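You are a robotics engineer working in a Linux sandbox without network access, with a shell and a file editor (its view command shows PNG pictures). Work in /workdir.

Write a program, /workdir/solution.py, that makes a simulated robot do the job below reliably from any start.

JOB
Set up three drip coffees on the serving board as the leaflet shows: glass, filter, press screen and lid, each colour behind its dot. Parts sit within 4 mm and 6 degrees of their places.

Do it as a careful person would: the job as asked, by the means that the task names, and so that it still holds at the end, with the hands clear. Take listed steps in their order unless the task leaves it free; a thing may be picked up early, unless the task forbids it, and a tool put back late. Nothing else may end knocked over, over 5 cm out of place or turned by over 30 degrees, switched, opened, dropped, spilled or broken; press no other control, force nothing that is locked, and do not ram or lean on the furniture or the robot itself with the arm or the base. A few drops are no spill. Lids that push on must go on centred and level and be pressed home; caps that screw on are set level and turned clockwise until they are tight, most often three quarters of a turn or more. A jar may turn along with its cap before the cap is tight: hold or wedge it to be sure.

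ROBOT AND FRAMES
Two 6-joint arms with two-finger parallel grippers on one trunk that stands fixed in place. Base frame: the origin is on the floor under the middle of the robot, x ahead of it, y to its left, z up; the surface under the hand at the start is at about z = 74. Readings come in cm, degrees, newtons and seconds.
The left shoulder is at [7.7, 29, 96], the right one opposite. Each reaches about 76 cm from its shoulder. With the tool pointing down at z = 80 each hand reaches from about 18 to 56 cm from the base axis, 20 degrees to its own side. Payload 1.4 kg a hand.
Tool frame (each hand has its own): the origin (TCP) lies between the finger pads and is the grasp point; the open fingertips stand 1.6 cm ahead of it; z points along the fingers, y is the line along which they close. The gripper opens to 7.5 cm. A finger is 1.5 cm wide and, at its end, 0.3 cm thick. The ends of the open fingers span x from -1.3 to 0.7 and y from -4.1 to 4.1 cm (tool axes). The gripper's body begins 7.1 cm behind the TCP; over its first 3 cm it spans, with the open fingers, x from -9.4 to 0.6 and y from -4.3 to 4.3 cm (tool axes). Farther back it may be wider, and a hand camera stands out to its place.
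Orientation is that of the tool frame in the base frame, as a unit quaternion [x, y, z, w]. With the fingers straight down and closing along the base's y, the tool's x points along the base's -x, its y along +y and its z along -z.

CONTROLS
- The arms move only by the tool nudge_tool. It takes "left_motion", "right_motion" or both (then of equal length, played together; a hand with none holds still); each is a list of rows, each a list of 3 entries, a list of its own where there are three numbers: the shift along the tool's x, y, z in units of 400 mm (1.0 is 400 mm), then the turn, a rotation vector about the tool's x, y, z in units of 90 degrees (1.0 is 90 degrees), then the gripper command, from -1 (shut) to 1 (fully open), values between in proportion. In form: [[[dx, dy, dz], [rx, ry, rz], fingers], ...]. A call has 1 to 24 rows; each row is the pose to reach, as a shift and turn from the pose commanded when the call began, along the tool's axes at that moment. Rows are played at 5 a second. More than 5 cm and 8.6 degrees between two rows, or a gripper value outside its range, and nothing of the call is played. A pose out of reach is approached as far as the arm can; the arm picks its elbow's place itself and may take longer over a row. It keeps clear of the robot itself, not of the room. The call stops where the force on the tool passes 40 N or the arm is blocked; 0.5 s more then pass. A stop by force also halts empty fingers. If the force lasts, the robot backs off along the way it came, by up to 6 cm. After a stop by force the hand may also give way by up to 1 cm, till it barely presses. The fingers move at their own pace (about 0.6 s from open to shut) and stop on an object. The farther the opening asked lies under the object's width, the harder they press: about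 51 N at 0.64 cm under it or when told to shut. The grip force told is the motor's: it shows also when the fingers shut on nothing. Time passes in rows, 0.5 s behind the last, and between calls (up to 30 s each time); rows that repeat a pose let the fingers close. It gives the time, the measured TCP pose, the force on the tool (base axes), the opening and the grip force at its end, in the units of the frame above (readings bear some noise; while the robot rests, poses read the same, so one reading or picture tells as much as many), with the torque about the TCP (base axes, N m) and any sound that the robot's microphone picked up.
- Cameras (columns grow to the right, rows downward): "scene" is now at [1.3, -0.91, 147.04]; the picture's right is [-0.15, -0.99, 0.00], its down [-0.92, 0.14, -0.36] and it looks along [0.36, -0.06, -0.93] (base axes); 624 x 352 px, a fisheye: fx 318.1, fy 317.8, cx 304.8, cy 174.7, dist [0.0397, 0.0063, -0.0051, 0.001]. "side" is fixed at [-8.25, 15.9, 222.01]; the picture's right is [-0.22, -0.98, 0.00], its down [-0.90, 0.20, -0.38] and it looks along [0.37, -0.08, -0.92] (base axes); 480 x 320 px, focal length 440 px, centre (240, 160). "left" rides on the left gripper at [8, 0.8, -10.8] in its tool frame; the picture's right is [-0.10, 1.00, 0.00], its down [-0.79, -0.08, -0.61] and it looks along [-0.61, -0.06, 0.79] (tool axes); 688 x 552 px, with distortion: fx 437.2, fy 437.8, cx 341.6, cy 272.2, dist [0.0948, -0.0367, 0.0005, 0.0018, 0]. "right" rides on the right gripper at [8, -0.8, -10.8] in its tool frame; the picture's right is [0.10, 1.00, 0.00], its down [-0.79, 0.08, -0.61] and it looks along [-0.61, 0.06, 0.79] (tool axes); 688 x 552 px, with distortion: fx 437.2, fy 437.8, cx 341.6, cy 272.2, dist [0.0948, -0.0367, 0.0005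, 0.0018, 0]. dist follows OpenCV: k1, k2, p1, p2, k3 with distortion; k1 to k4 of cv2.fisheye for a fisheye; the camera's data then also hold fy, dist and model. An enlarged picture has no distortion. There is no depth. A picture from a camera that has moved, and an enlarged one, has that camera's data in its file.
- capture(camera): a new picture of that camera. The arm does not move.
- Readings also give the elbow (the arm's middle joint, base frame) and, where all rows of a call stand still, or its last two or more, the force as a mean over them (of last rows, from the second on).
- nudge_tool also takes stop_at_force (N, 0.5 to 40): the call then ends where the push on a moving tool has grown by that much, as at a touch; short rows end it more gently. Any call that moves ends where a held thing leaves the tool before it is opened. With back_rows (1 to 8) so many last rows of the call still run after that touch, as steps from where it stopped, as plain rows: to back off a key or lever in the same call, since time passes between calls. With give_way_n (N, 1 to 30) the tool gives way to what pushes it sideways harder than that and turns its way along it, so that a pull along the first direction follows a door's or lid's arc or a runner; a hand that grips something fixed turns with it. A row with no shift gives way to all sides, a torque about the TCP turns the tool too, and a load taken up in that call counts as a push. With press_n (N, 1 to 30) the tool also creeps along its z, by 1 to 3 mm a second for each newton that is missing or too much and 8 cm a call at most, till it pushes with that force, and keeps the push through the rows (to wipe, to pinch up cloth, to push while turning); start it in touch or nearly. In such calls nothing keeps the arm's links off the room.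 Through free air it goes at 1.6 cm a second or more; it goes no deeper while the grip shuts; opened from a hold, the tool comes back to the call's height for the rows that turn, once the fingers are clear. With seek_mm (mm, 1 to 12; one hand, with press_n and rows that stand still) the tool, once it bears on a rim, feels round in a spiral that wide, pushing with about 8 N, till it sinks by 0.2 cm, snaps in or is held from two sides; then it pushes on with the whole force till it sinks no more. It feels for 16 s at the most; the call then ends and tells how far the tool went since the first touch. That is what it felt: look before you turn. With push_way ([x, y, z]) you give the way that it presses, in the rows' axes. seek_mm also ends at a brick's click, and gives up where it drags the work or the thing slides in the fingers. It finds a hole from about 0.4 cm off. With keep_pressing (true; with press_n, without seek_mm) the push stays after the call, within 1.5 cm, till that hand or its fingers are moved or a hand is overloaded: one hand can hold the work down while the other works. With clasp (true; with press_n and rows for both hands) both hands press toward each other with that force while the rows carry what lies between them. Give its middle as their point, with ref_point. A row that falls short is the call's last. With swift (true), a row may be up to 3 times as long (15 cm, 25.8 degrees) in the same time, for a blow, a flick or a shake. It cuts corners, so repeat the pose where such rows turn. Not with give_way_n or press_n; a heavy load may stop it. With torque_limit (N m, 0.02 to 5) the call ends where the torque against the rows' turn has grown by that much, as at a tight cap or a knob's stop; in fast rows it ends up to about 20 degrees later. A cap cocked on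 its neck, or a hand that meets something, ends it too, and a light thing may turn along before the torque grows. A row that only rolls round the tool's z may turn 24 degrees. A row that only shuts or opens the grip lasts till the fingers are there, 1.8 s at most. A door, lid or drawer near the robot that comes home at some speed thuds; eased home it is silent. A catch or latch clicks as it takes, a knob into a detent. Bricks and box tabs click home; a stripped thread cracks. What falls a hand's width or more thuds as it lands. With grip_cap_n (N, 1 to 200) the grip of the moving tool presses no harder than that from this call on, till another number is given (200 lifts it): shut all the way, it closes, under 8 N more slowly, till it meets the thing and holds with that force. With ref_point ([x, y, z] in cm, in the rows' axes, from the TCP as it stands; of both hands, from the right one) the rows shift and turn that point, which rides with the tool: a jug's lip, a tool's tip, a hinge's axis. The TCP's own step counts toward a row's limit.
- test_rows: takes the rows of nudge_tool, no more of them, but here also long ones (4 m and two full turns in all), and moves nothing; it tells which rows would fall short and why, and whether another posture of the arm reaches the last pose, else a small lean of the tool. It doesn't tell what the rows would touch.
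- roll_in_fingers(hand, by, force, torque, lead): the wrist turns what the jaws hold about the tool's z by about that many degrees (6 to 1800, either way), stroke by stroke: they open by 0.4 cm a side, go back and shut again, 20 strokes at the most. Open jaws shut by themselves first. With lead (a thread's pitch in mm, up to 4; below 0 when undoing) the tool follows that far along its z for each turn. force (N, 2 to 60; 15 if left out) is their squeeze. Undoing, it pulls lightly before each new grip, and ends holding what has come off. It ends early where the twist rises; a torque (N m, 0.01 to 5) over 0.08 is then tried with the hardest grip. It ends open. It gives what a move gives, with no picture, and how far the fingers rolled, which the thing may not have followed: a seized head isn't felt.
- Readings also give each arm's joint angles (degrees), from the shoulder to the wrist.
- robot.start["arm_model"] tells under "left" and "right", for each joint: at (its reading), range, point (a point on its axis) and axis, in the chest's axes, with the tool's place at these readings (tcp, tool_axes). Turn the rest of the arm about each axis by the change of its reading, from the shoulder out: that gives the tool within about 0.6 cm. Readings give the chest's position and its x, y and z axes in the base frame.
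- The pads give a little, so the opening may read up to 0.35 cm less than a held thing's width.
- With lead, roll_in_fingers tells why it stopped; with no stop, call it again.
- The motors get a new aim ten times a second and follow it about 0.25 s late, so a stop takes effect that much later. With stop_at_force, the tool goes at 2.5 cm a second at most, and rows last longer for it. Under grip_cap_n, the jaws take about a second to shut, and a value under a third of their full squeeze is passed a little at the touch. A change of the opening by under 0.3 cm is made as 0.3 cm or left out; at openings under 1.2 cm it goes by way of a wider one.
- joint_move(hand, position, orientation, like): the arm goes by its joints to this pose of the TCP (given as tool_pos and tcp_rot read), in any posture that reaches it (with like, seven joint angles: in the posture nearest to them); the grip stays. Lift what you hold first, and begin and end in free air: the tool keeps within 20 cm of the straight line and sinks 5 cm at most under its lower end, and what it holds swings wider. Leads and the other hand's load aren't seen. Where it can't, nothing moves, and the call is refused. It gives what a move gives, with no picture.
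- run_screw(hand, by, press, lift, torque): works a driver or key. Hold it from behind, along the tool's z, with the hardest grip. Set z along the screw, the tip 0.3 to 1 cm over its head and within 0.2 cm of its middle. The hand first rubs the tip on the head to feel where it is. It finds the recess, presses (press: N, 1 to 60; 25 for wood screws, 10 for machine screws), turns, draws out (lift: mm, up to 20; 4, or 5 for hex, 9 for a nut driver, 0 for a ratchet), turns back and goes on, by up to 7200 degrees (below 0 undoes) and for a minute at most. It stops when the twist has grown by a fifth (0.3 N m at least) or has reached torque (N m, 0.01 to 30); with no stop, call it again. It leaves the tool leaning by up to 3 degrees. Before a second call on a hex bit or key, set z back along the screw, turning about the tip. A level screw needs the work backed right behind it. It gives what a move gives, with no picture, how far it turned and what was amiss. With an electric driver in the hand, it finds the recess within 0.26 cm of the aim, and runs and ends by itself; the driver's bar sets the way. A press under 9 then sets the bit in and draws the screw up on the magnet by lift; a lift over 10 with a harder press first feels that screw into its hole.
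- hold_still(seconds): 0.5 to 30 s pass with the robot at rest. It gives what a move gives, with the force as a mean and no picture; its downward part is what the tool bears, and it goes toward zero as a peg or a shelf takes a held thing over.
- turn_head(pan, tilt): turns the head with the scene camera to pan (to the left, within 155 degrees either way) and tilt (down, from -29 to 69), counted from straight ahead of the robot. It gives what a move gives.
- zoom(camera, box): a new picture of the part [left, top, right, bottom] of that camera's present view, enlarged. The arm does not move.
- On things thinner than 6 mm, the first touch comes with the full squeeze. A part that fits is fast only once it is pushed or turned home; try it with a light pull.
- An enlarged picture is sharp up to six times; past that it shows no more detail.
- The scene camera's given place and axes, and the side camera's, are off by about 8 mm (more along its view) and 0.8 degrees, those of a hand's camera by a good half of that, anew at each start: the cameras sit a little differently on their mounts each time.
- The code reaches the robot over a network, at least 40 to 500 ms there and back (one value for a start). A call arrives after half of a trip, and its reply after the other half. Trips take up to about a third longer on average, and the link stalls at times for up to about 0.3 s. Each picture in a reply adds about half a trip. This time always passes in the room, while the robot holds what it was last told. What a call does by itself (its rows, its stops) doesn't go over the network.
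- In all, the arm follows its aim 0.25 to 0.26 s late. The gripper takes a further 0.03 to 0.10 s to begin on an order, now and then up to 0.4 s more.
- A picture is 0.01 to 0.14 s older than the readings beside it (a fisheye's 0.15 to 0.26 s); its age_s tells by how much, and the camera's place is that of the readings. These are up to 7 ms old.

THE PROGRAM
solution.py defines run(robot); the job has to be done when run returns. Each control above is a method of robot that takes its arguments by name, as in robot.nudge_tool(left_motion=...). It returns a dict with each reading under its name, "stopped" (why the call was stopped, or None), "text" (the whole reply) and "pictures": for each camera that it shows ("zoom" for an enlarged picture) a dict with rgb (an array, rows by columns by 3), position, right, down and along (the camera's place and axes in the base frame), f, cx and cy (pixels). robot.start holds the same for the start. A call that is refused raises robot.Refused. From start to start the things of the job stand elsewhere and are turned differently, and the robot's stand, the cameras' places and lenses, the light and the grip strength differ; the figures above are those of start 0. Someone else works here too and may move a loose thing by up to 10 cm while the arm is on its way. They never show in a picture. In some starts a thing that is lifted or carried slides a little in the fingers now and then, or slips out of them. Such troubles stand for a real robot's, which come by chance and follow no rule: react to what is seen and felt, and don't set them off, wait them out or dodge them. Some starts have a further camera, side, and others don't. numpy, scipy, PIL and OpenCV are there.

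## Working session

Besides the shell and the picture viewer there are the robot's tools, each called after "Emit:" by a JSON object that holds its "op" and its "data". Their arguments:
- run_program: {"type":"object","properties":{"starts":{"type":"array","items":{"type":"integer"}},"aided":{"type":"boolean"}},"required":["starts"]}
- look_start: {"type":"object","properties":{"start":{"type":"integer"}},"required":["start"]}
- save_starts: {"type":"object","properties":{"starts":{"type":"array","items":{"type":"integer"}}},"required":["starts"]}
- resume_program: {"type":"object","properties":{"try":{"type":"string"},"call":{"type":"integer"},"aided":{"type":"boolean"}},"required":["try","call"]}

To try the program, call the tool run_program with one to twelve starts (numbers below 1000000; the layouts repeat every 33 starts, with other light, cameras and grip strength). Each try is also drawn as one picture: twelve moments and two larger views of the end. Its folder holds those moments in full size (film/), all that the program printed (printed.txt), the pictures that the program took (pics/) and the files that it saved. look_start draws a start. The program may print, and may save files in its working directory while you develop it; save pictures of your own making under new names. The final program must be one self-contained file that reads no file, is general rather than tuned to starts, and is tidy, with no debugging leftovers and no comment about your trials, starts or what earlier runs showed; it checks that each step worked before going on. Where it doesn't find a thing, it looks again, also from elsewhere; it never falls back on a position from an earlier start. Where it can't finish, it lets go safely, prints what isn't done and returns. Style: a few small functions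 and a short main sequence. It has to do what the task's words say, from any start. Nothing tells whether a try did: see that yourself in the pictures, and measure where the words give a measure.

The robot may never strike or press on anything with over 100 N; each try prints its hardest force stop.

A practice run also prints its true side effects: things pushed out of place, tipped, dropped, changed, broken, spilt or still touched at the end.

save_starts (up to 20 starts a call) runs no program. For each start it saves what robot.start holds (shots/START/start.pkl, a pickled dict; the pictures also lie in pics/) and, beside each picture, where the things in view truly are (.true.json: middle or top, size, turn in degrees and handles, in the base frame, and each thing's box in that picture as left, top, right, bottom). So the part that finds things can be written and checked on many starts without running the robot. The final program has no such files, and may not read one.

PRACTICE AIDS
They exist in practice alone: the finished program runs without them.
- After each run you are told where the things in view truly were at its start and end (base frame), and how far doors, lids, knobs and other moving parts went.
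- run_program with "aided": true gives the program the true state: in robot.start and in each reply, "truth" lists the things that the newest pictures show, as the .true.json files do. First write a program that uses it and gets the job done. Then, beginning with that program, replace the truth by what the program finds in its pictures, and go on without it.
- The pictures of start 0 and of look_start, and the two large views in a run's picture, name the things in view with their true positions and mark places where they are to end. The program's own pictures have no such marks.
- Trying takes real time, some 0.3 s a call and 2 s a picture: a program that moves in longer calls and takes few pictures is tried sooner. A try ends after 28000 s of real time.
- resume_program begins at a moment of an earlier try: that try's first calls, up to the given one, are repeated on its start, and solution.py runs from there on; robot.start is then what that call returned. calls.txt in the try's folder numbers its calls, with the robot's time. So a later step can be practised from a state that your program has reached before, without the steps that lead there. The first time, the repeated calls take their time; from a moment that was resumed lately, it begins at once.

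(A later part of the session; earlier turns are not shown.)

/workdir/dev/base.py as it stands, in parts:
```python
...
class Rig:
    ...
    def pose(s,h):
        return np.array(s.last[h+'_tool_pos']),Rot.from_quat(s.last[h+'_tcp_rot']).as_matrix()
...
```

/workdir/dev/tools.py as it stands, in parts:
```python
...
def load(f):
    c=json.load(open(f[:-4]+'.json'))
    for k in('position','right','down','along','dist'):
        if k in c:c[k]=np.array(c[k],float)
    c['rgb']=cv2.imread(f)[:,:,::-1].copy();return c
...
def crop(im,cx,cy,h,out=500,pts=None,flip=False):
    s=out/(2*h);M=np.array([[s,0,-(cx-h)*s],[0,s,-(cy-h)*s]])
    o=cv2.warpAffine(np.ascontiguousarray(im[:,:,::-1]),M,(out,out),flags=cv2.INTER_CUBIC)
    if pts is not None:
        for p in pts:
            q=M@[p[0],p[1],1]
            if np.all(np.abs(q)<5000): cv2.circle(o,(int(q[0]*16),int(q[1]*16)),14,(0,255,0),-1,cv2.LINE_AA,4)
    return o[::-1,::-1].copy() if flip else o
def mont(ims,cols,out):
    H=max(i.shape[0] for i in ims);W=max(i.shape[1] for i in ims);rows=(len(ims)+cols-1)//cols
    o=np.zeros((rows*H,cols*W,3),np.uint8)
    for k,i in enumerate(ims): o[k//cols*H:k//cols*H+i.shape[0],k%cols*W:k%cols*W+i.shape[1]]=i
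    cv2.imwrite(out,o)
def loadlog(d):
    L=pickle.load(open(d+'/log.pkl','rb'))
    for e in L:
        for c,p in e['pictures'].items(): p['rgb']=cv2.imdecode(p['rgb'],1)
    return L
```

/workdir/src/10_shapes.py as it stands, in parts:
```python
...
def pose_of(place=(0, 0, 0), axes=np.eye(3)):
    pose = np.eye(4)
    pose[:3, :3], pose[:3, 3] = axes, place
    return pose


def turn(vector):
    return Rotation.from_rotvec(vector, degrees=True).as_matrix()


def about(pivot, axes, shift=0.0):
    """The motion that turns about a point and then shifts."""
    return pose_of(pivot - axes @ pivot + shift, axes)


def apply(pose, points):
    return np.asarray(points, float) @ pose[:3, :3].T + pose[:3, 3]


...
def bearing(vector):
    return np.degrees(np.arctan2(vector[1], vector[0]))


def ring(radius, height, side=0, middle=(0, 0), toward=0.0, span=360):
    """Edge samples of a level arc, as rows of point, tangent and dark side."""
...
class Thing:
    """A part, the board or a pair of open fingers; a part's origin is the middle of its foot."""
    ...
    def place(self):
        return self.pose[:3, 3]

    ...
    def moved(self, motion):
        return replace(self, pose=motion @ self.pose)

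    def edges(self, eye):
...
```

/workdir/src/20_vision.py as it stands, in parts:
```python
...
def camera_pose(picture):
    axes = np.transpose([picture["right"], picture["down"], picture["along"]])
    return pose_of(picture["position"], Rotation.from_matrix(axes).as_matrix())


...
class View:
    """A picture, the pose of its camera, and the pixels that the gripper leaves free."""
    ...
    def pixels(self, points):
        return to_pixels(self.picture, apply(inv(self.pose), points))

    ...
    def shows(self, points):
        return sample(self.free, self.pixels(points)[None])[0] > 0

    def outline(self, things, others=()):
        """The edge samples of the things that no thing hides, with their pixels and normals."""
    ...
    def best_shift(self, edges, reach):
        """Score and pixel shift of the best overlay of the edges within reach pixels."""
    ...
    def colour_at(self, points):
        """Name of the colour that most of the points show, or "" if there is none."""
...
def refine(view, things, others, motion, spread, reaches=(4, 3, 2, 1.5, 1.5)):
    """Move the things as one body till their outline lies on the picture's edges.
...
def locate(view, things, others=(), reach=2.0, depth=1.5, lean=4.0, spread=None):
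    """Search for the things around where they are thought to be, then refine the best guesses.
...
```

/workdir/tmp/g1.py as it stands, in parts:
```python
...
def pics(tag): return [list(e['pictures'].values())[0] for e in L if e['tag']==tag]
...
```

Emit:
{"op": "run_program", "data": {"starts": [5,9,15,17,27,31], "aided": true}}

```text
start 5: the program ran to its end; ended at 6 s after 9 calls; force stops 0; side effects: none; picture: runs/006_start5/film.png
truly, at the start (base frame, cm): coffee glass middle [40.2, 15.8, 77.8], turned -125.0 degrees; coffee filter middle [38.9, 50.8, 76.9], turned -64.0 degrees; press screen middle [49.0, -13.7, 75.6], turned 84.0 degrees; filter lid middle [51.3, -40.5, 75.4], turned -99.0 degrees; coffee glass middle [65.0, 28.8, 77.8], turned -84.0 degrees; coffee filter middle [55.0, 41.4, 76.9], turned -101.0 degrees; press screen middle [65.1, -17.6, 75.6], turned -91.0 degrees; filter lid middle [67.8, -27.8, 75.4], turned -93.0 degrees; coffee glass middle [53.6, 31.1, 77.8], turned -100.0 degrees; coffee filter middle [72.6, 48.5, 76.9], turned -27.0 degrees; press screen middle [40.3, -24.0, 75.6], turned -89.0 degrees; filter lid middle [50.8, -28.6, 75.4], turned 10.0 degrees
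truly, at the end (base frame, cm): coffee glass middle [40.2, 15.8, 77.8], turned -125.0 degrees; coffee filter middle [38.9, 50.8, 76.9], turned -64.0 degrees; press screen middle [49.0, -13.7, 75.6], turned 84.0 degrees; filter lid middle [51.3, -40.5, 75.4], turned -99.0 degrees; coffee glass middle [65.0, 28.8, 77.8], turned -84.0 degrees; coffee filter middle [55.0, 41.4, 76.9], turned -101.0 degrees; press screen middle [65.1, -17.6, 75.6], turned -91.0 degrees; filter lid middle [67.8, -27.8, 75.4], turned -93.0 degrees; coffee glass middle [53.6, 31.1, 77.8], turned -100.0 degrees; coffee filter middle [72.6, 48.5, 76.9], turned -27.0 degrees; press screen middle [40.3, -24.0, 75.6], turned -89.0 degrees; filter lid middle [50.8, -28.6, 75.4], turned 10.0 degrees

start 9: the program ran to its end; ended at 7 s after 9 calls; force stops 0; side effects: none; picture: runs/006_start9/film.png
truly, at the start (base frame, cm): coffee glass middle [35.2, 14.5, 77.8], turned -115.0 degrees; coffee filter middle [39.7, 34.6, 76.9], turned -91.0 degrees; press screen middle [47.1, -32.3, 75.6], turned -92.0 degrees; filter lid middle [35.7, -47.7, 75.4], turned -103.0 degrees; coffee glass middle [62.0, 13.3, 77.8], turned -94.0 degrees; coffee filter middle [46.3, 22.2, 76.9], turned -91.0 degrees; press screen middle [54.6, -29.8, 75.6], turned -71.0 degrees; filter lid middle [43.9, -41.8, 75.4], turned -87.0 degrees; coffee glass middle [52.5, 13.2, 77.8], turned -101.0 degrees; coffee filter middle [51.1, 40.6, 76.9], turned -116.0 degrees; press screen middle [34.7, -36.5, 75.6], turned -56.0 degrees; filter lid middle [48.7, -56.5, 75.4], turned 48.0 degrees; serving board middle [48.7, -8.0, 75.1], turned -90.0 degrees
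truly, at the end (base frame, cm): coffee glass middle [35.2, 14.5, 77.8], turned -115.0 degrees; coffee filter middle [39.7, 34.6, 76.9], turned -91.0 degrees; press screen middle [47.1, -32.3, 75.6], turned -92.0 degrees; filter lid middle [35.7, -47.7, 75.4], turned -103.0 degrees; coffee glass middle [62.0, 13.3, 77.8], turned -94.0 degrees; coffee filter middle [46.3, 22.2, 76.9], turned -91.0 degrees; press screen middle [54.6, -29.8, 75.6], turned -71.0 degrees; filter lid middle [43.9, -41.8, 75.4], turned -87.0 degrees; coffee glass middle [52.5, 13.2, 77.8], turned -101.0 degrees; coffee filter middle [51.1, 40.6, 76.9], turned -116.0 degrees; press screen middle [34.7, -36.5, 75.6], turned -56.0 degrees; filter lid middle [48.7, -56.5, 75.4], turned 48.0 degrees

start 15: the program ran to its end; ended at 8 s after 9 calls; force stops 0; side effects: none; picture: runs/006_start15/film.png
truly, at the start (base frame, cm): coffee glass middle [33.0, 20.4, 77.8], turned 177.0 degrees; coffee filter middle [40.8, 55.2, 76.9], turned -103.0 degrees; press screen middle [40.1, -8.8, 75.6], turned -68.0 degrees; filter lid middle [41.0, -34.5, 75.4], turned -108.0 degrees; coffee glass middle [57.1, 34.0, 77.8], turned -22.0 degrees; coffee filter middle [54.9, 44.1, 76.9], turned -90.0 degrees; press screen middle [60.4, -7.7, 75.6], turned -85.0 degrees; filter lid middle [62.2, -19.8, 75.4], turned -91.0 degrees; coffee glass middle [44.3, 41.0, 77.8], turned -103.0 degrees; coffee filter middle [53.6, 55.6, 76.9], turned -112.0 degrees; press screen middle [46.8, -21.0, 75.6], turned -81.0 degrees; filter lid middle [54.3, -33.4, 75.4], turned -28.0 degrees
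truly, at the end (base frame, cm): coffee glass middle [33.0, 20.4, 77.8], turned 177.0 degrees; coffee filter middle [40.8, 55.2, 76.9], turned -103.0 degrees; press screen middle [40.1, -8.8, 75.6], turned -68.0 degrees; filter lid middle [41.0, -34.5, 75.4], turned -108.0 degrees; coffee glass middle [57.1, 34.0, 77.8], turned -22.0 degrees; coffee filter middle [54.9, 44.1, 76.9], turned -90.0 degrees; press screen middle [60.4, -7.7, 75.6], turned -85.0 degrees; filter lid middle [62.2, -19.8, 75.4], turned -91.0 degrees; coffee glass middle [44.3, 41.0, 77.8], turned -103.0 degrees; coffee filter middle [53.6, 55.6, 76.9], turned -112.0 degrees; press screen middle [46.8, -21.0, 75.6], turned -81.0 degrees; filter lid middle [54.3, -33.4, 75.4], turned -28.0 degrees

start 17: the program ran to its end; ended at 9 s after 9 calls; force stops 0; side effects: none; picture: runs/006_start17/film.png
truly, at the start (base frame, cm): coffee glass middle [39.7, 16.0, 77.8], turned -29.0 degrees; coffee filter middle [39.2, 43.3, 76.9], turned -89.0 degrees; press screen middle [36.7, -3.1, 75.6], turned -94.0 degrees; filter lid middle [46.7, -29.0, 75.4], turned -108.0 degrees; coffee glass middle [49.5, 28.5, 77.8], turned -87.0 degrees; coffee filter middle [70.6, 37.4, 76.9], turned -111.0 degrees; press screen middle [49.2, -14.3, 75.6], turned -68.0 degrees; filter lid middle [64.9, -27.1, 75.4], turned -72.0 degrees; coffee glass middle [50.7, 38.2, 77.8], turned -94.0 degrees; coffee filter middle [68.9, 53.2, 76.9], turned -120.0 degrees; press screen middle [58.4, -16.3, 75.6], turned -62.0 degrees; filter lid middle [67.8, -37.3, 75.4], turned -63.0 degrees
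truly, at the end (base frame, cm): coffee glass middle [39.7, 16.0, 77.8], turned -29.0 degrees; coffee filter middle [39.2, 43.3, 76.9], turned -89.0 degrees; press screen middle [36.7, -3.1, 75.6], turned -94.0 degrees; filter lid middle [46.7, -29.0, 75.4], turned -108.0 degrees; coffee glass middle [49.5, 28.5, 77.8], turned -87.0 degrees; coffee filter middle [70.6, 37.4, 76.9], turned -111.0 degrees; press screen middle [49.2, -14.3, 75.6], turned -68.0 degrees; filter lid middle [64.9, -27.1, 75.4], turned -72.0 degrees; coffee glass middle [50.7, 38.2, 77.8], turned -94.0 degrees; coffee filter middle [68.9, 53.2, 76.9], turned -120.0 degrees; press screen middle [58.4, -16.3, 75.6], turned -62.0 degrees; filter lid middle [67.8, -37.3, 75.4], turned -63.0 degrees

start 27: the program ran to its end; ended at 8 s after 9 calls; force stops 0; side effects: none; picture: runs/006_start27/film.png
truly, at the start (base frame, cm): coffee glass middle [41.9, 15.0, 77.8], turned -83.0 degrees; coffee filter middle [39.7, 39.6, 76.9], turned -141.0 degrees; press screen middle [43.4, -23.2, 75.6], turned -173.0 degrees; filter lid middle [44.3, -43.1, 75.4], turned -92.0 degrees; coffee glass middle [62.1, 18.9, 77.8], turned -101.0 degrees; coffee filter middle [59.0, 29.3, 76.9], turned -79.0 degrees; press screen middle [55.8, -26.0, 75.6], turned -103.0 degrees; filter lid middle [56.7, -35.7, 75.4], turned -106.0 degrees; coffee glass middle [43.1, 26.9, 77.8], turned 149.0 degrees; coffee filter middle [54.9, 48.0, 76.9], turned 28.0 degrees; press screen middle [41.2, -34.9, 75.6], turned -57.0 degrees; filter lid middle [70.2, -46.5, 75.4], turned -72.0 degrees; serving board middle [53.7, -3.0, 75.1], turned -90.0 degrees
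truly, at the end (base frame, cm): coffee glass middle [41.9, 15.0, 77.8], turned -83.0 degrees; coffee filter middle [39.7, 39.6, 76.9], turned -141.0 degrees; press screen middle [43.4, -23.2, 75.6], turned -173.0 degrees; filter lid middle [44.3, -43.1, 75.4], turned -92.0 degrees; coffee glass middle [62.1, 18.9, 77.8], turned -101.0 degrees; coffee filter middle [59.0, 29.3, 76.9], turned -79.0 degrees; press screen middle [55.8, -26.0, 75.6], turned -103.0 degrees; filter lid middle [56.7, -35.7, 75.4], turned -106.0 degrees; coffee glass middle [43.1, 26.9, 77.8], turned 149.0 degrees; coffee filter middle [54.9, 48.0, 76.9], turned 28.0 degrees; press screen middle [41.2, -34.9, 75.6], turned -57.0 degrees; filter lid middle [70.2, -46.5, 75.4], turned -72.0 degrees

start 31: the program ran to its end; ended at 10 s after 9 calls; force stops 0; side effects: none; picture: runs/006_start31/film.png
truly, at the start (base frame, cm): coffee glass middle [36.4, 16.1, 77.8], turned -81.0 degrees; coffee filter middle [37.6, 33.3, 76.9], turned 142.0 degrees; press screen middle [35.2, -24.2, 75.6], turned -106.0 degrees; filter lid middle [45.8, -39.1, 75.4], turned -83.0 degrees; coffee glass middle [52.4, 13.6, 77.8], turned -147.0 degrees; coffee filter middle [58.5, 24.8, 76.9], turned -94.0 degrees; press screen middle [58.2, -28.8, 75.6], turned -83.0 degrees; filter lid middle [59.7, -43.3, 75.4], turned -96.0 degrees; coffee glass middle [46.6, 22.6, 77.8], turned -96.0 degrees; coffee filter middle [58.4, 36.2, 76.9], turned 47.0 degrees; press screen middle [33.3, -34.5, 75.6], turned -64.0 degrees; filter lid middle [69.4, -52.0, 75.4], turned 50.0 degrees
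truly, at the end (base frame, cm): coffee glass middle [36.4, 16.1, 77.8], turned -81.0 degrees; coffee filter middle [37.6, 33.3, 76.9], turned 142.0 degrees; press screen middle [35.2, -24.2, 75.6], turned -106.0 degrees; filter lid middle [45.8, -39.1, 75.4], turned -83.0 degrees; coffee glass middle [52.4, 13.6, 77.8], turned -147.0 degrees; coffee filter middle [58.5, 24.8, 76.9], turned -94.0 degrees; press screen middle [58.2, -28.8, 75.6], turned -83.0 degrees; filter lid middle [59.7, -43.3, 75.4], turned -96.0 degrees; coffee glass middle [46.6, 22.6, 77.8], turned -96.0 degrees; coffee filter middle [58.4, 36.2, 76.9], turned 47.0 degrees; press screen middle [33.3, -34.5, 75.6], turned -64.0 degrees; filter lid middle [69.4, -52.0, 75.4], turned 50.0 degrees
```

```bash
cd /workdir; cat > tmp/a.py <<'E'
import sys;sys.path.insert(0,'dev')
from tools import *
ims=[]
for s in(5,31):
    L=loadlog(f'runs/006_start{s}')
    ims+=[e['pictures']['zoom']['rgb'][:,:,::-1] for e in L if e['tag']=='survey']
mont(ims,3,'tmp/m.png')
for s in (5,9,15,17,27,31):
    L=loadlog(f'runs/006_start{s}');print(s,[(t['name'],t['centre'],t['yaw']) for e in L[3:5] for t in (e['truth'] or []) if t['name'] in('serving board','leaflet')])
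E
python3 tmp/a.py
```

```text
5 []
9 []
15 []
17 []
27 []
31 []
```

View /workdir/tmp/m.png

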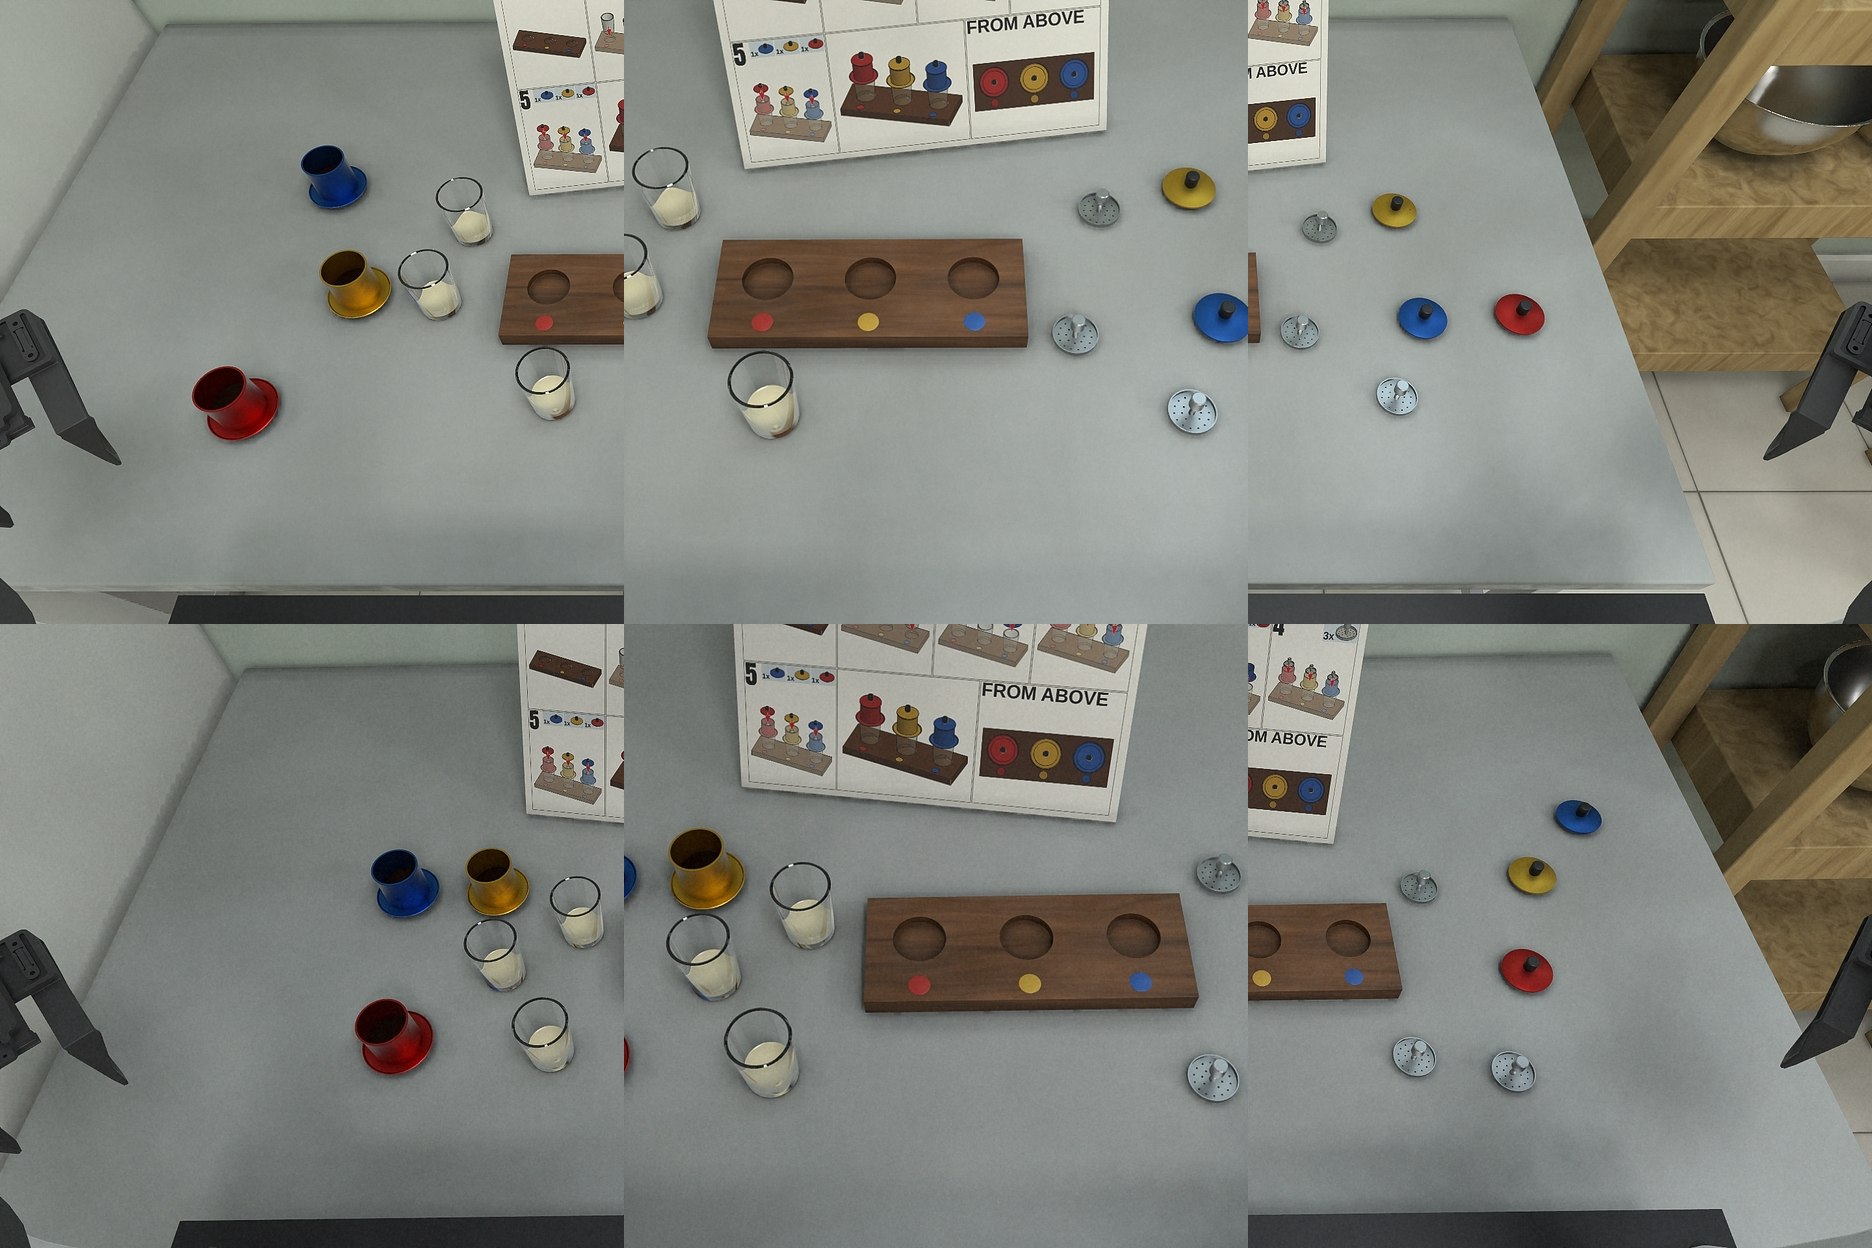

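```bash
cd /workdir; cat > src/30_survey.py <<'E'

# ---------------------------------------------------------------- the table, seen from the head

UPRIGHT = [3, 3, 0.02, 0.1, 0.1, 0.1]
CELLS = np.array(list(product(np.arange(24, 84, 6.0), np.arange(-66, 67, 6.0), [TABLE])))


def find_board(view):
    """The board as the view's uncorrected camera places it, or None."""
    guesses = []
    for x, y, yaw in product((40, 50, 60), (-12, 0, 12), range(-24, 25, 3)):
        board = Thing("board", pose_of((x, y, TABLE), turn(yaw * UP)))
        scale = view.scale(board.place)
        score, shift = view.best_shift(board.edges(view.eye)[::4], 7 * scale)
        ray = board.place + view.pose[:3, :2] @ shift / scale - view.eye
        guesses.append((score, board.moved(pose_of(view.eye + ray * (TABLE - view.eye[2]) / ray[2] - board.place))))
    board = max(guesses, key=lambda guess: guess[0])[1]
    match = locate(view, [board], reach=1.5, depth=3, lean=2)
    return board.moved(match.motion) if match.share > 0.35 else None


def shown_colour(view, part):
    """The colour of a filter's wall or of a lid's top."""
    toward = bearing(apply(inv(part.pose), view.eye))
    spots = (ring(2.7, 3.0, toward=toward, span=100) if part.kind == "filter"
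             else ring(2.0, 1.17, toward=toward, span=270))
    return view.colour_at(apply(part.pose, spots[:, :3]))


def candidates(view, kind, cells):
    """Parts of a kind that may stand on the table in these cells, with how well each fits."""
    for cell in cells:
        part = Thing(kind, pose_of(cell))
        scale = view.scale(cell)
        score, shift = view.best_shift(view.outline([part])[::2], 3.8 * scale)
        if score > 0.2:
            match = refine(view, [part], (), pose_of(view.pose[:3, :2] @ shift / scale), UPRIGHT)
            part = part.moved(match.motion)
            if kind in ("filter", "lid"):
                part.colour = shown_colour(view, part)
                if not part.colour:
                    continue
            yield match.share, part, score

E
cat > dev/lib.py <<'E'
import sys,glob;sys.path.insert(0,'/workdir/dev')
from tools import *
for _f in sorted(glob.glob('/workdir/src/[0-8]*.py')): exec(compile(open(_f).read(),_f,'exec'),globals())
def truth0(s):
    T={}
    for f in glob.glob(f'/workdir/shots/{s%33}/pics/*.true.json'):
        for t in json.load(open(f))['things']: T[(t['name'].split()[-1],tuple(t['centre']))]=t
    return T
def overlay(view,things,others=(),out=400,pad=15,flip=True):
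    e=view.outline(things,others);u=view.pixels(e[:,:3]);u=u[view.shows(e[:,:3])]
    if len(u)==0:u=np.array([[0,0],[600,500]])
    m=(u.max(0)+u.min(0))/2
    return crop(view.picture['rgb'],*m,np.ptp(u,axis=0).max()/2+pad,out,u,flip)
E
cat > tmp/s1.py <<'E'
exec(open('dev/lib.py').read())
import time
for s in(5,9,15,17,27,31):
    L=loadlog(f'runs/006_start{s}');pics=[e['pictures']['zoom'] for e in L if e['tag']=='survey']
    t0=time.time()
    v=View(pics[1],camera_pose(pics[1]));b=find_board(v)
    print(s,'board',b.place,np.degrees(b.pose[:2,2]),bearing(b.pose[:3,0]),'t',time.time()-t0)
    tilt=turn(np.degrees(np.cross(b.pose[:3,2],UP)));fix=about(v.eye,tilt);fix=pose_of(UP*(TABLE-apply(fix,b.place)[2]))@fix
    b=b.moved(fix);print('  ',b.place)
    views=[View(p,fix@camera_pose(p)) for p in pics]
    own=np.argmin([np.abs(v.pixels(CELLS)-312).max(1) for v in views],0)
    T=truth0(s)
    for kind in SHAPES:
        C=sorted([c for i,v in enumerate(views) for c in candidates(v,kind,CELLS[own==i])],key=lambda c:-c[0]);K=[]
        for c in C:
            if all(norm(c[1].place-k[1].place)>3 for k in K):K.append(c)
        o=''
        for sh,p,sc in K[:5]:
            d=min((p.place[:2]-k[1][:2] for k in T if k[0]==kind),key=norm)
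            o+=f' {sh:.2f}/{sc:.2f} {p.colour[:1]}'+(f'{d}' if norm(d)<3 else f' FALSE{p.place[:2].round()}')
        print('  ',kind,len(C),o)
    print('  t',time.time()-t0)
E
python3 tmp/s1.py
```

```text
5 board [54.14  6.68 72.73] [-0.42  0.49] -0.015841909119692563 t 0.5623493194580078
   [53.58  7.33 74.  ]
   glass 131  0.80/0.42 [-0.14  0.3 ] 0.71/0.46 [-0.12  0.29] 0.66/0.70 [-0.1   0.29] 0.30/0.43  FALSE[ 62. -25.] 0.29/0.37  FALSE[ 46. -26.]
   filter 53  0.66/0.79 y[-0.11  0.35] 0.63/0.83 b[-0.03  0.41] 0.63/0.86 r[-0.06  0.35] 0.34/0.49 y FALSE[52. 17.] 0.30/0.50 y FALSE[52.  7.]
   screen 170  0.63/0.68 [-0.16  0.39] 0.61/0.68 [-0.24  0.39] 0.59/0.64 [-0.22  0.43] 0.43/0.70  FALSE[ 67. -27.] 0.42/0.64  FALSE[55.  7.]
   lid 65  0.75/0.80 y[-0.15  0.42] 0.71/0.79 b[-0.21  0.33] 0.70/0.81 r[-0.21  0.41] 0.52/0.82 b FALSE[78. 52.] 0.45/0.83 r FALSE[42. 55.]
  t 6.640171527862549
9 board [48.39 -8.64 74.04] [0.14 0.14] 0.3633248359418201 t 0.3723878860473633
   [48.57 -8.45 74.  ]
   glass 112  0.83/0.36 [-0.25 -0.47] 0.78/0.77 [-0.28 -0.48] 0.76/0.74 [-0.33 -0.33] 0.33/0.44  FALSE[ 40. -38.] 0.30/0.32  FALSE[72. -8.]
   filter 32  0.66/0.84 y[-0.33 -0.51] 0.62/0.87 r[-0.39 -0.52] 0.61/0.86 b[-0.41 -0.43] 0.30/0.49 y FALSE[47. -8.] 0.27/0.39 y FALSE[ 82. -72.]
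   screen 149  0.68/0.74 [-0.01 -0.36] 0.65/0.66 [-0.07 -0.41] 0.64/0.68 [-0.03 -0.48] 0.42/0.61  FALSE[50.  2.] 0.41/0.65  FALSE[50. -9.]
   lid 37  0.81/0.65 y[ 0.09 -0.5 ] 0.78/0.80 r[ 0.07 -0.51] 0.73/0.69 b[ 0.07 -0.48] 0.50/0.82 b FALSE[54. 43.] 0.49/0.82 r FALSE[42. 37.]
  t 4.725808143615723
15 board [49.26 13.24 74.15] [-0.36 -0.43] 0.37285969257720775 t 0.36867284774780273
   [48.8  12.68 74.  ]
   glass 132  0.82/0.80 [0.05 0.59] 0.75/0.67 [-0.11  0.71] 0.73/0.72 [-0.11  0.75] 0.27/0.33  FALSE[48. 52.] 0.27/0.52  FALSE[52. 55.]
   filter 54  0.63/0.82 y[-0.1   0.78] 0.62/0.86 r[-0.16  0.7 ] 0.59/0.72 b[-0.21  0.73] 0.30/0.51 y FALSE[47. 22.] 0.29/0.49 y FALSE[47. 12.]
   screen 168  0.65/0.72 [0.23 0.7 ] 0.59/0.68 [0.15 0.83] 0.56/0.62 [0.21 0.71] 0.42/0.63  FALSE[48. 46.] 0.40/0.64  FALSE[80. 40.]
   lid 65  0.75/0.80 r[0.4  0.71] 0.75/0.79 y[0.24 0.9 ] 0.69/0.64 b[0.34 0.8 ] 0.48/0.82 b FALSE[57. 61.] 0.45/0.82 r FALSE[43. 60.]
  t 5.129436731338501
17 board [54.34  7.95 74.91] [-0.59  0.05] 0.7621530812791679 t 0.3652615547180176
   [53.59  8.01 74.  ]
   glass 127  0.73/0.78 [-0.22  0.79] 0.69/0.64 [-0.36  0.99] 0.68/0.70 [-0.47  0.98] 0.29/0.40  FALSE[ 59. -24.] 0.25/0.52  FALSE[38. 43.]
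   filter 34  0.64/0.80 y[-0.61  1.22] 0.59/0.83 b[-0.68  1.3 ] 0.58/0.86 r[-0.54  0.83] 0.25/0.37 y FALSE[ 73. -68.] 0.24/0.32 y FALSE[ 75. -59.]
   screen 174  0.59/0.66 [0.13 1.16] 0.58/0.65 [0.09 1.03] 0.42/0.61 [-0.25  0.66] 0.39/0.63  FALSE[55. -3.] 0.39/0.73  FALSE[ 65. -26.]
   lid 54  0.72/0.78 y[0.24 1.22] 0.69/0.79 r[0.35 0.98] 0.46/0.81 b FALSE[73. 59.] 0.45/0.82 r FALSE[41. 48.] 0.40/0.81 b[-0.07  1.67]
  t 5.046299695968628
27 board [53.45 -2.5  73.55] [ 0.23 -0.41] 0.18204371545715342 t 0.36702609062194824
   [53.74 -3.04 74.  ]
   glass 123  0.84/0.80 [ 0.03 -0.06] 0.83/0.80 [ 0.02 -0.12] 0.71/0.75 [-0.06  0.01] 0.31/0.45  FALSE[ 40. -39.] 0.29/0.41  FALSE[ 52. -32.]
   filter 39  0.67/0.70 y[-0.1  -0.08] 0.61/0.50 b[-0.02  0.  ] 0.60/0.86 r[-0.04 -0.03] 0.28/0.51 y FALSE[52. -3.] 0.23/0.33 y FALSE[ 46. -66.]
   screen 161  0.67/0.74 [0.12 0.02] 0.66/0.65 [0.08 0.06] 0.65/0.67 [ 0.05 -0.08] 0.40/0.63  FALSE[55. -3.] 0.39/0.63  FALSE[55.  7.]
   lid 52  0.80/0.80 y[0.11 0.  ] 0.77/0.80 r[ 0.18 -0.05] 0.50/0.83 b FALSE[59. 52.] 0.48/0.82 r FALSE[42. 43.] 0.45/0.82 b[-0.33  0.51]
  t 4.853439092636108
31 board [49.18 -8.86 73.77] [-0.23  0.66] 0.5111359144414613 t 0.3673701286315918
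   [48.88 -8.   74.  ]
   glass 122  0.79/0.78 [-0.01  0.06] 0.79/0.79 [ 0.06 -0.11] 0.73/0.52 [-0.08 -0.05] 0.31/0.42  FALSE[ 55. -39.] 0.29/0.52  FALSE[57. 36.]
   filter 37  0.67/0.82 y[-0.19  0.02] 0.62/0.84 b[-0.15  0.03] 0.62/0.87 r[-0.11 -0.1 ] 0.32/0.36 y FALSE[47. -8.] 0.32/0.52 y FALSE[ 48. -18.]
   screen 160  0.63/0.73 [ 0.42 -0.06] 0.63/0.66 [0.36 0.15] 0.61/0.68 [ 0.3  -0.01] 0.41/0.66  FALSE[51. -8.] 0.40/0.61  FALSE[50.  2.]
   lid 50  0.76/0.80 r[0.43 0.03] 0.75/0.59 y[0.46 0.13] 0.51/0.81 b FALSE[62. 39.] 0.49/0.82 r FALSE[40. 36.] 0.47/0.81 b[0.13 0.71]
  t 4.881696701049805
```

```bash
cd /workdir && ls && cat src/10_shapes.py
```

```text
dev
pics
runs
shots
solution.py
src
start0
tmp
"""Set up three drip coffees: glasses, filters, press screens and lids, in the leaflet's order.

All parts are round, so they are found by matching the outlines of their known shapes to the
edges in a picture. The head camera lays out the table and checks every step; the hand cameras
steer each grasp and each placing. Lengths are in cm, angles in degrees, poses are 4 x 4.
"""
from collections import namedtuple
from dataclasses import dataclass, replace
from functools import cached_property
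from itertools import product

import cv2
import numpy as np
from numpy.lib.stride_tricks import sliding_window_view
from numpy.linalg import inv, norm
from scipy.spatial.transform import Rotation

# ---------------------------------------------------------------- shapes

TABLE = 74.0
UP = np.array([0.0, 0.0, 1.0])
HUES = {"red": 0.0, "yellow": 45.0, "blue": 218.0}

# hull: (radius, height) from the foot up.
# rings: (radius, height, side, half); side 1 is darker inside, -1 darker outside, 0 either;
#        half 1 shows only toward the viewer, -1 only away from the viewer, 0 all round.
# walls: (radius, height, radius, height, side) of the stretches whose silhouette shows.
Shape = namedtuple("Shape", "hull rings walls")
SHAPES = {
    "glass": Shape(
        [(2.2, 0), (2.4, 0.2), (2.9, 7.5)],
        [(2.9, 7.5, 1, 0), (2.62, 7.5, -1, 0), (2.4, 0.2, 0, 1)],
        [(2.41, 0.3, 2.88, 7.2, 0)]),
    "filter": Shape(
        [(2.1, 0), (2.37, 0.25), (2.37, 0.59), (3.75, 0.6), (3.9, 0.9), (2.7, 0.91), (2.7, 5.45),
         (2.8, 5.55), (2.8, 5.8)],
        [(2.55, 5.8, 1, 0), (2.8, 5.8, 0, -1), (3.9, 0.9, 0, 0)],
        [(2.7, 1.2, 2.7, 5.4, 0)]),
    "screen": Shape(
        [(2.1, 0), (2.3, 0.15), (2.3, 0.65), (0.3, 0.66), (0.3, 1.8), (0.7, 2.0), (0.7, 3.2)],
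        [(2.3, 0.65, 0, 0), (2.18, 0.65, 0, 0), (2.3, 0.15, 0, 1), (0.7, 3.15, 0, -1)],
        [(0.3, 0.7, 0.3, 1.8, 0), (0.7, 2.0, 0.7, 3.1, 0)]),
    "lid": Shape(
        [(2.15, 0), (2.33, 0.2), (2.33, 0.69), (2.9, 0.7), (2.9, 0.9), (2.0, 1.17), (0.55, 1.3),
         (0.75, 1.65), (0.75, 2.7), (0.65, 2.8)],
        [(2.9, 0.9, 0, 0), (2.9, 0.7, 0, 1), (0.7, 2.77, 1, -1)],
        [(0.75, 1.65, 0.75, 2.7, 1)]),
}
BOARD_HALF, BOARD_TOP = np.array([6.0, 15.75]), 2.2
RECESSES = [(1.0, 10.5), (1.0, 0.0), (1.0, -10.5)]
RECESS_RADIUS, DOT_RADIUS, DOT_X = 2.61, 1.05, -4.25

# Silhouette of one finger in the tool frame, y counted outward from its pad.
FINGER = np.array([
    (0.63, 2.40, -5.2), (0.63, 1.90, -3.8), (0.64, 1.35, -2.5), (0.65, 0.93, -1.5),
    (0.65, 0.66, -0.5), (0.66, 0.49, 0.5), (0.66, 0.31, 1.45), (0.6, 0.29, 1.6), (0.6, 0.04, 1.6),
    (-0.49, 0.0, 1.3), (-1.52, 0.02, 0.3), (-2.59, 0.06, -1.0), (-4.27, 0.10, -2.5)])


def pose_of(place=(0, 0, 0), axes=np.eye(3)):
    pose = np.eye(4)
    pose[:3, :3], pose[:3, 3] = axes, place
    return pose


def turn(vector):
    return Rotation.from_rotvec(vector, degrees=True).as_matrix()


def about(pivot, axes, shift=0.0):
    """The motion that turns about a point and then shifts."""
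    return pose_of(pivot - axes @ pivot + shift, axes)


def apply(pose, points):
    return np.asarray(points, float) @ pose[:3, :3].T + pose[:3, 3]


def unit(vectors):
    return vectors / (norm(vectors, axis=-1, keepdims=True) + 1e-9)


def bearing(vector):
    return np.degrees(np.arctan2(vector[1], vector[0]))


def ring(radius, height, side=0, middle=(0, 0), toward=0.0, span=360):
    """Edge samples of a level arc, as rows of point, tangent and dark side."""
    count = max(6, int(radius * span / 12))
    angle = np.radians(toward + span * ((np.arange(count) + 0.5) / count - 0.5))
    cos, sin, one = np.cos(angle), np.sin(angle), np.ones(count)
    return np.c_[middle[0] + radius * cos, middle[1] + radius * sin, height * one,
                 -sin, cos, 0 * one, side * one]


def line(start, end, side=0):
    """Edge samples of a straight edge; side 1 is darker on its left."""
    way = np.subtract(end, start)
    count = max(2, int(norm(way) / 0.25))
    points = start + ((np.arange(count) + 0.5) / count)[:, None] * way
    return np.c_[points, np.tile([*unit(way), side], (count, 1))]


def round_edges(shape, eye):
    toward = bearing(eye)
    edges = [ring(r, z, side, toward=toward + 180 * (half < 0), span=170 if half else 360)
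             for r, z, side, half in shape.rings]
    for r0, z0, r1, z1, side in shape.walls:
        level = r0 + (r1 - r0) * (eye[2] - z0) / (z1 - z0)
        graze = np.arccos(np.clip(level / norm(eye[:2]), -1, 1))
        for sign in (1, -1):
            angle = np.radians(toward) + sign * graze
            out = np.array([np.cos(angle), np.sin(angle), 0])
            edges.append(line(r0 * out + z0 * UP, r1 * out + z1 * UP, side * sign))
    return edges


def board_edges(eye):
    corners = [np.r_[BOARD_HALF * s, BOARD_TOP] for s in ((-1, -1), (1, -1), (1, 1), (-1, 1))]
    edges = [line(a, b, int(np.cross(b - a, eye - a)[2] > 0))
             for a, b in zip(corners, corners[1:] + corners[:1])]
    for x, y in RECESSES:
        edges += [ring(RECESS_RADIUS, BOARD_TOP, 1, (x, y)), ring(DOT_RADIUS, BOARD_TOP, 0, (DOT_X, y))]
    return edges


def finger_outlines(gap):
    return [(FINGER + [0, gap / 2, 0]) * [1, sign, 1] for sign in (1, -1)]


@dataclass(eq=False)
class Thing:
    """A part, the board or a pair of open fingers; a part's origin is the middle of its foot."""
    kind: str
    pose: np.ndarray
    colour: str = ""

    @property
    def place(self):
        return self.pose[:3, 3]

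    @property
    def size(self):
        """Radius and height of a part."""
        return np.max(SHAPES[self.kind].hull, axis=0)

    def moved(self, motion):
        return replace(self, pose=motion @ self.pose)

    def edges(self, eye):
        eye = apply(inv(self.pose), eye)
        if self.kind == "board":
            edges = board_edges(eye)
        elif self.kind == "fingers":
            edges = [line(a, b, side) for outline, side in zip(finger_outlines(7.5), (1, -1))
                     for a, b in zip(outline, outline[1:])]
        else:
            edges = round_edges(SHAPES[self.kind], eye)
        edges = np.vstack(edges)
        return np.c_[apply(self.pose, edges[:, :3]), edges[:, 3:6] @ self.pose[:3, :3].T, edges[:, 6]]

    def hides(self, points, eye, margin):
        """Which points this thing, grown by the margin, hides from the eye."""
        if self.kind not in SHAPES:
            return np.zeros(len(points), bool)
        points, eye = apply(inv(self.pose), points), apply(inv(self.pose), eye)
        rays = unit(eye - points)
        nearest = ((UP * self.size[1] / 2 - points) * rays).sum(1)
        steps = np.clip(nearest[:, None] + np.arange(-5, 5, 0.15), 0.1, norm(eye - points, axis=1)[:, None])
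        path = points[:, None] + steps[..., None] * rays[:, None]
        radii, heights = np.transpose(SHAPES[self.kind].hull)
        hull = np.interp(path[..., 2], heights, radii + margin, 0, 0)
        return (np.hypot(path[..., 0], path[..., 1]) < hull).any(1)
```

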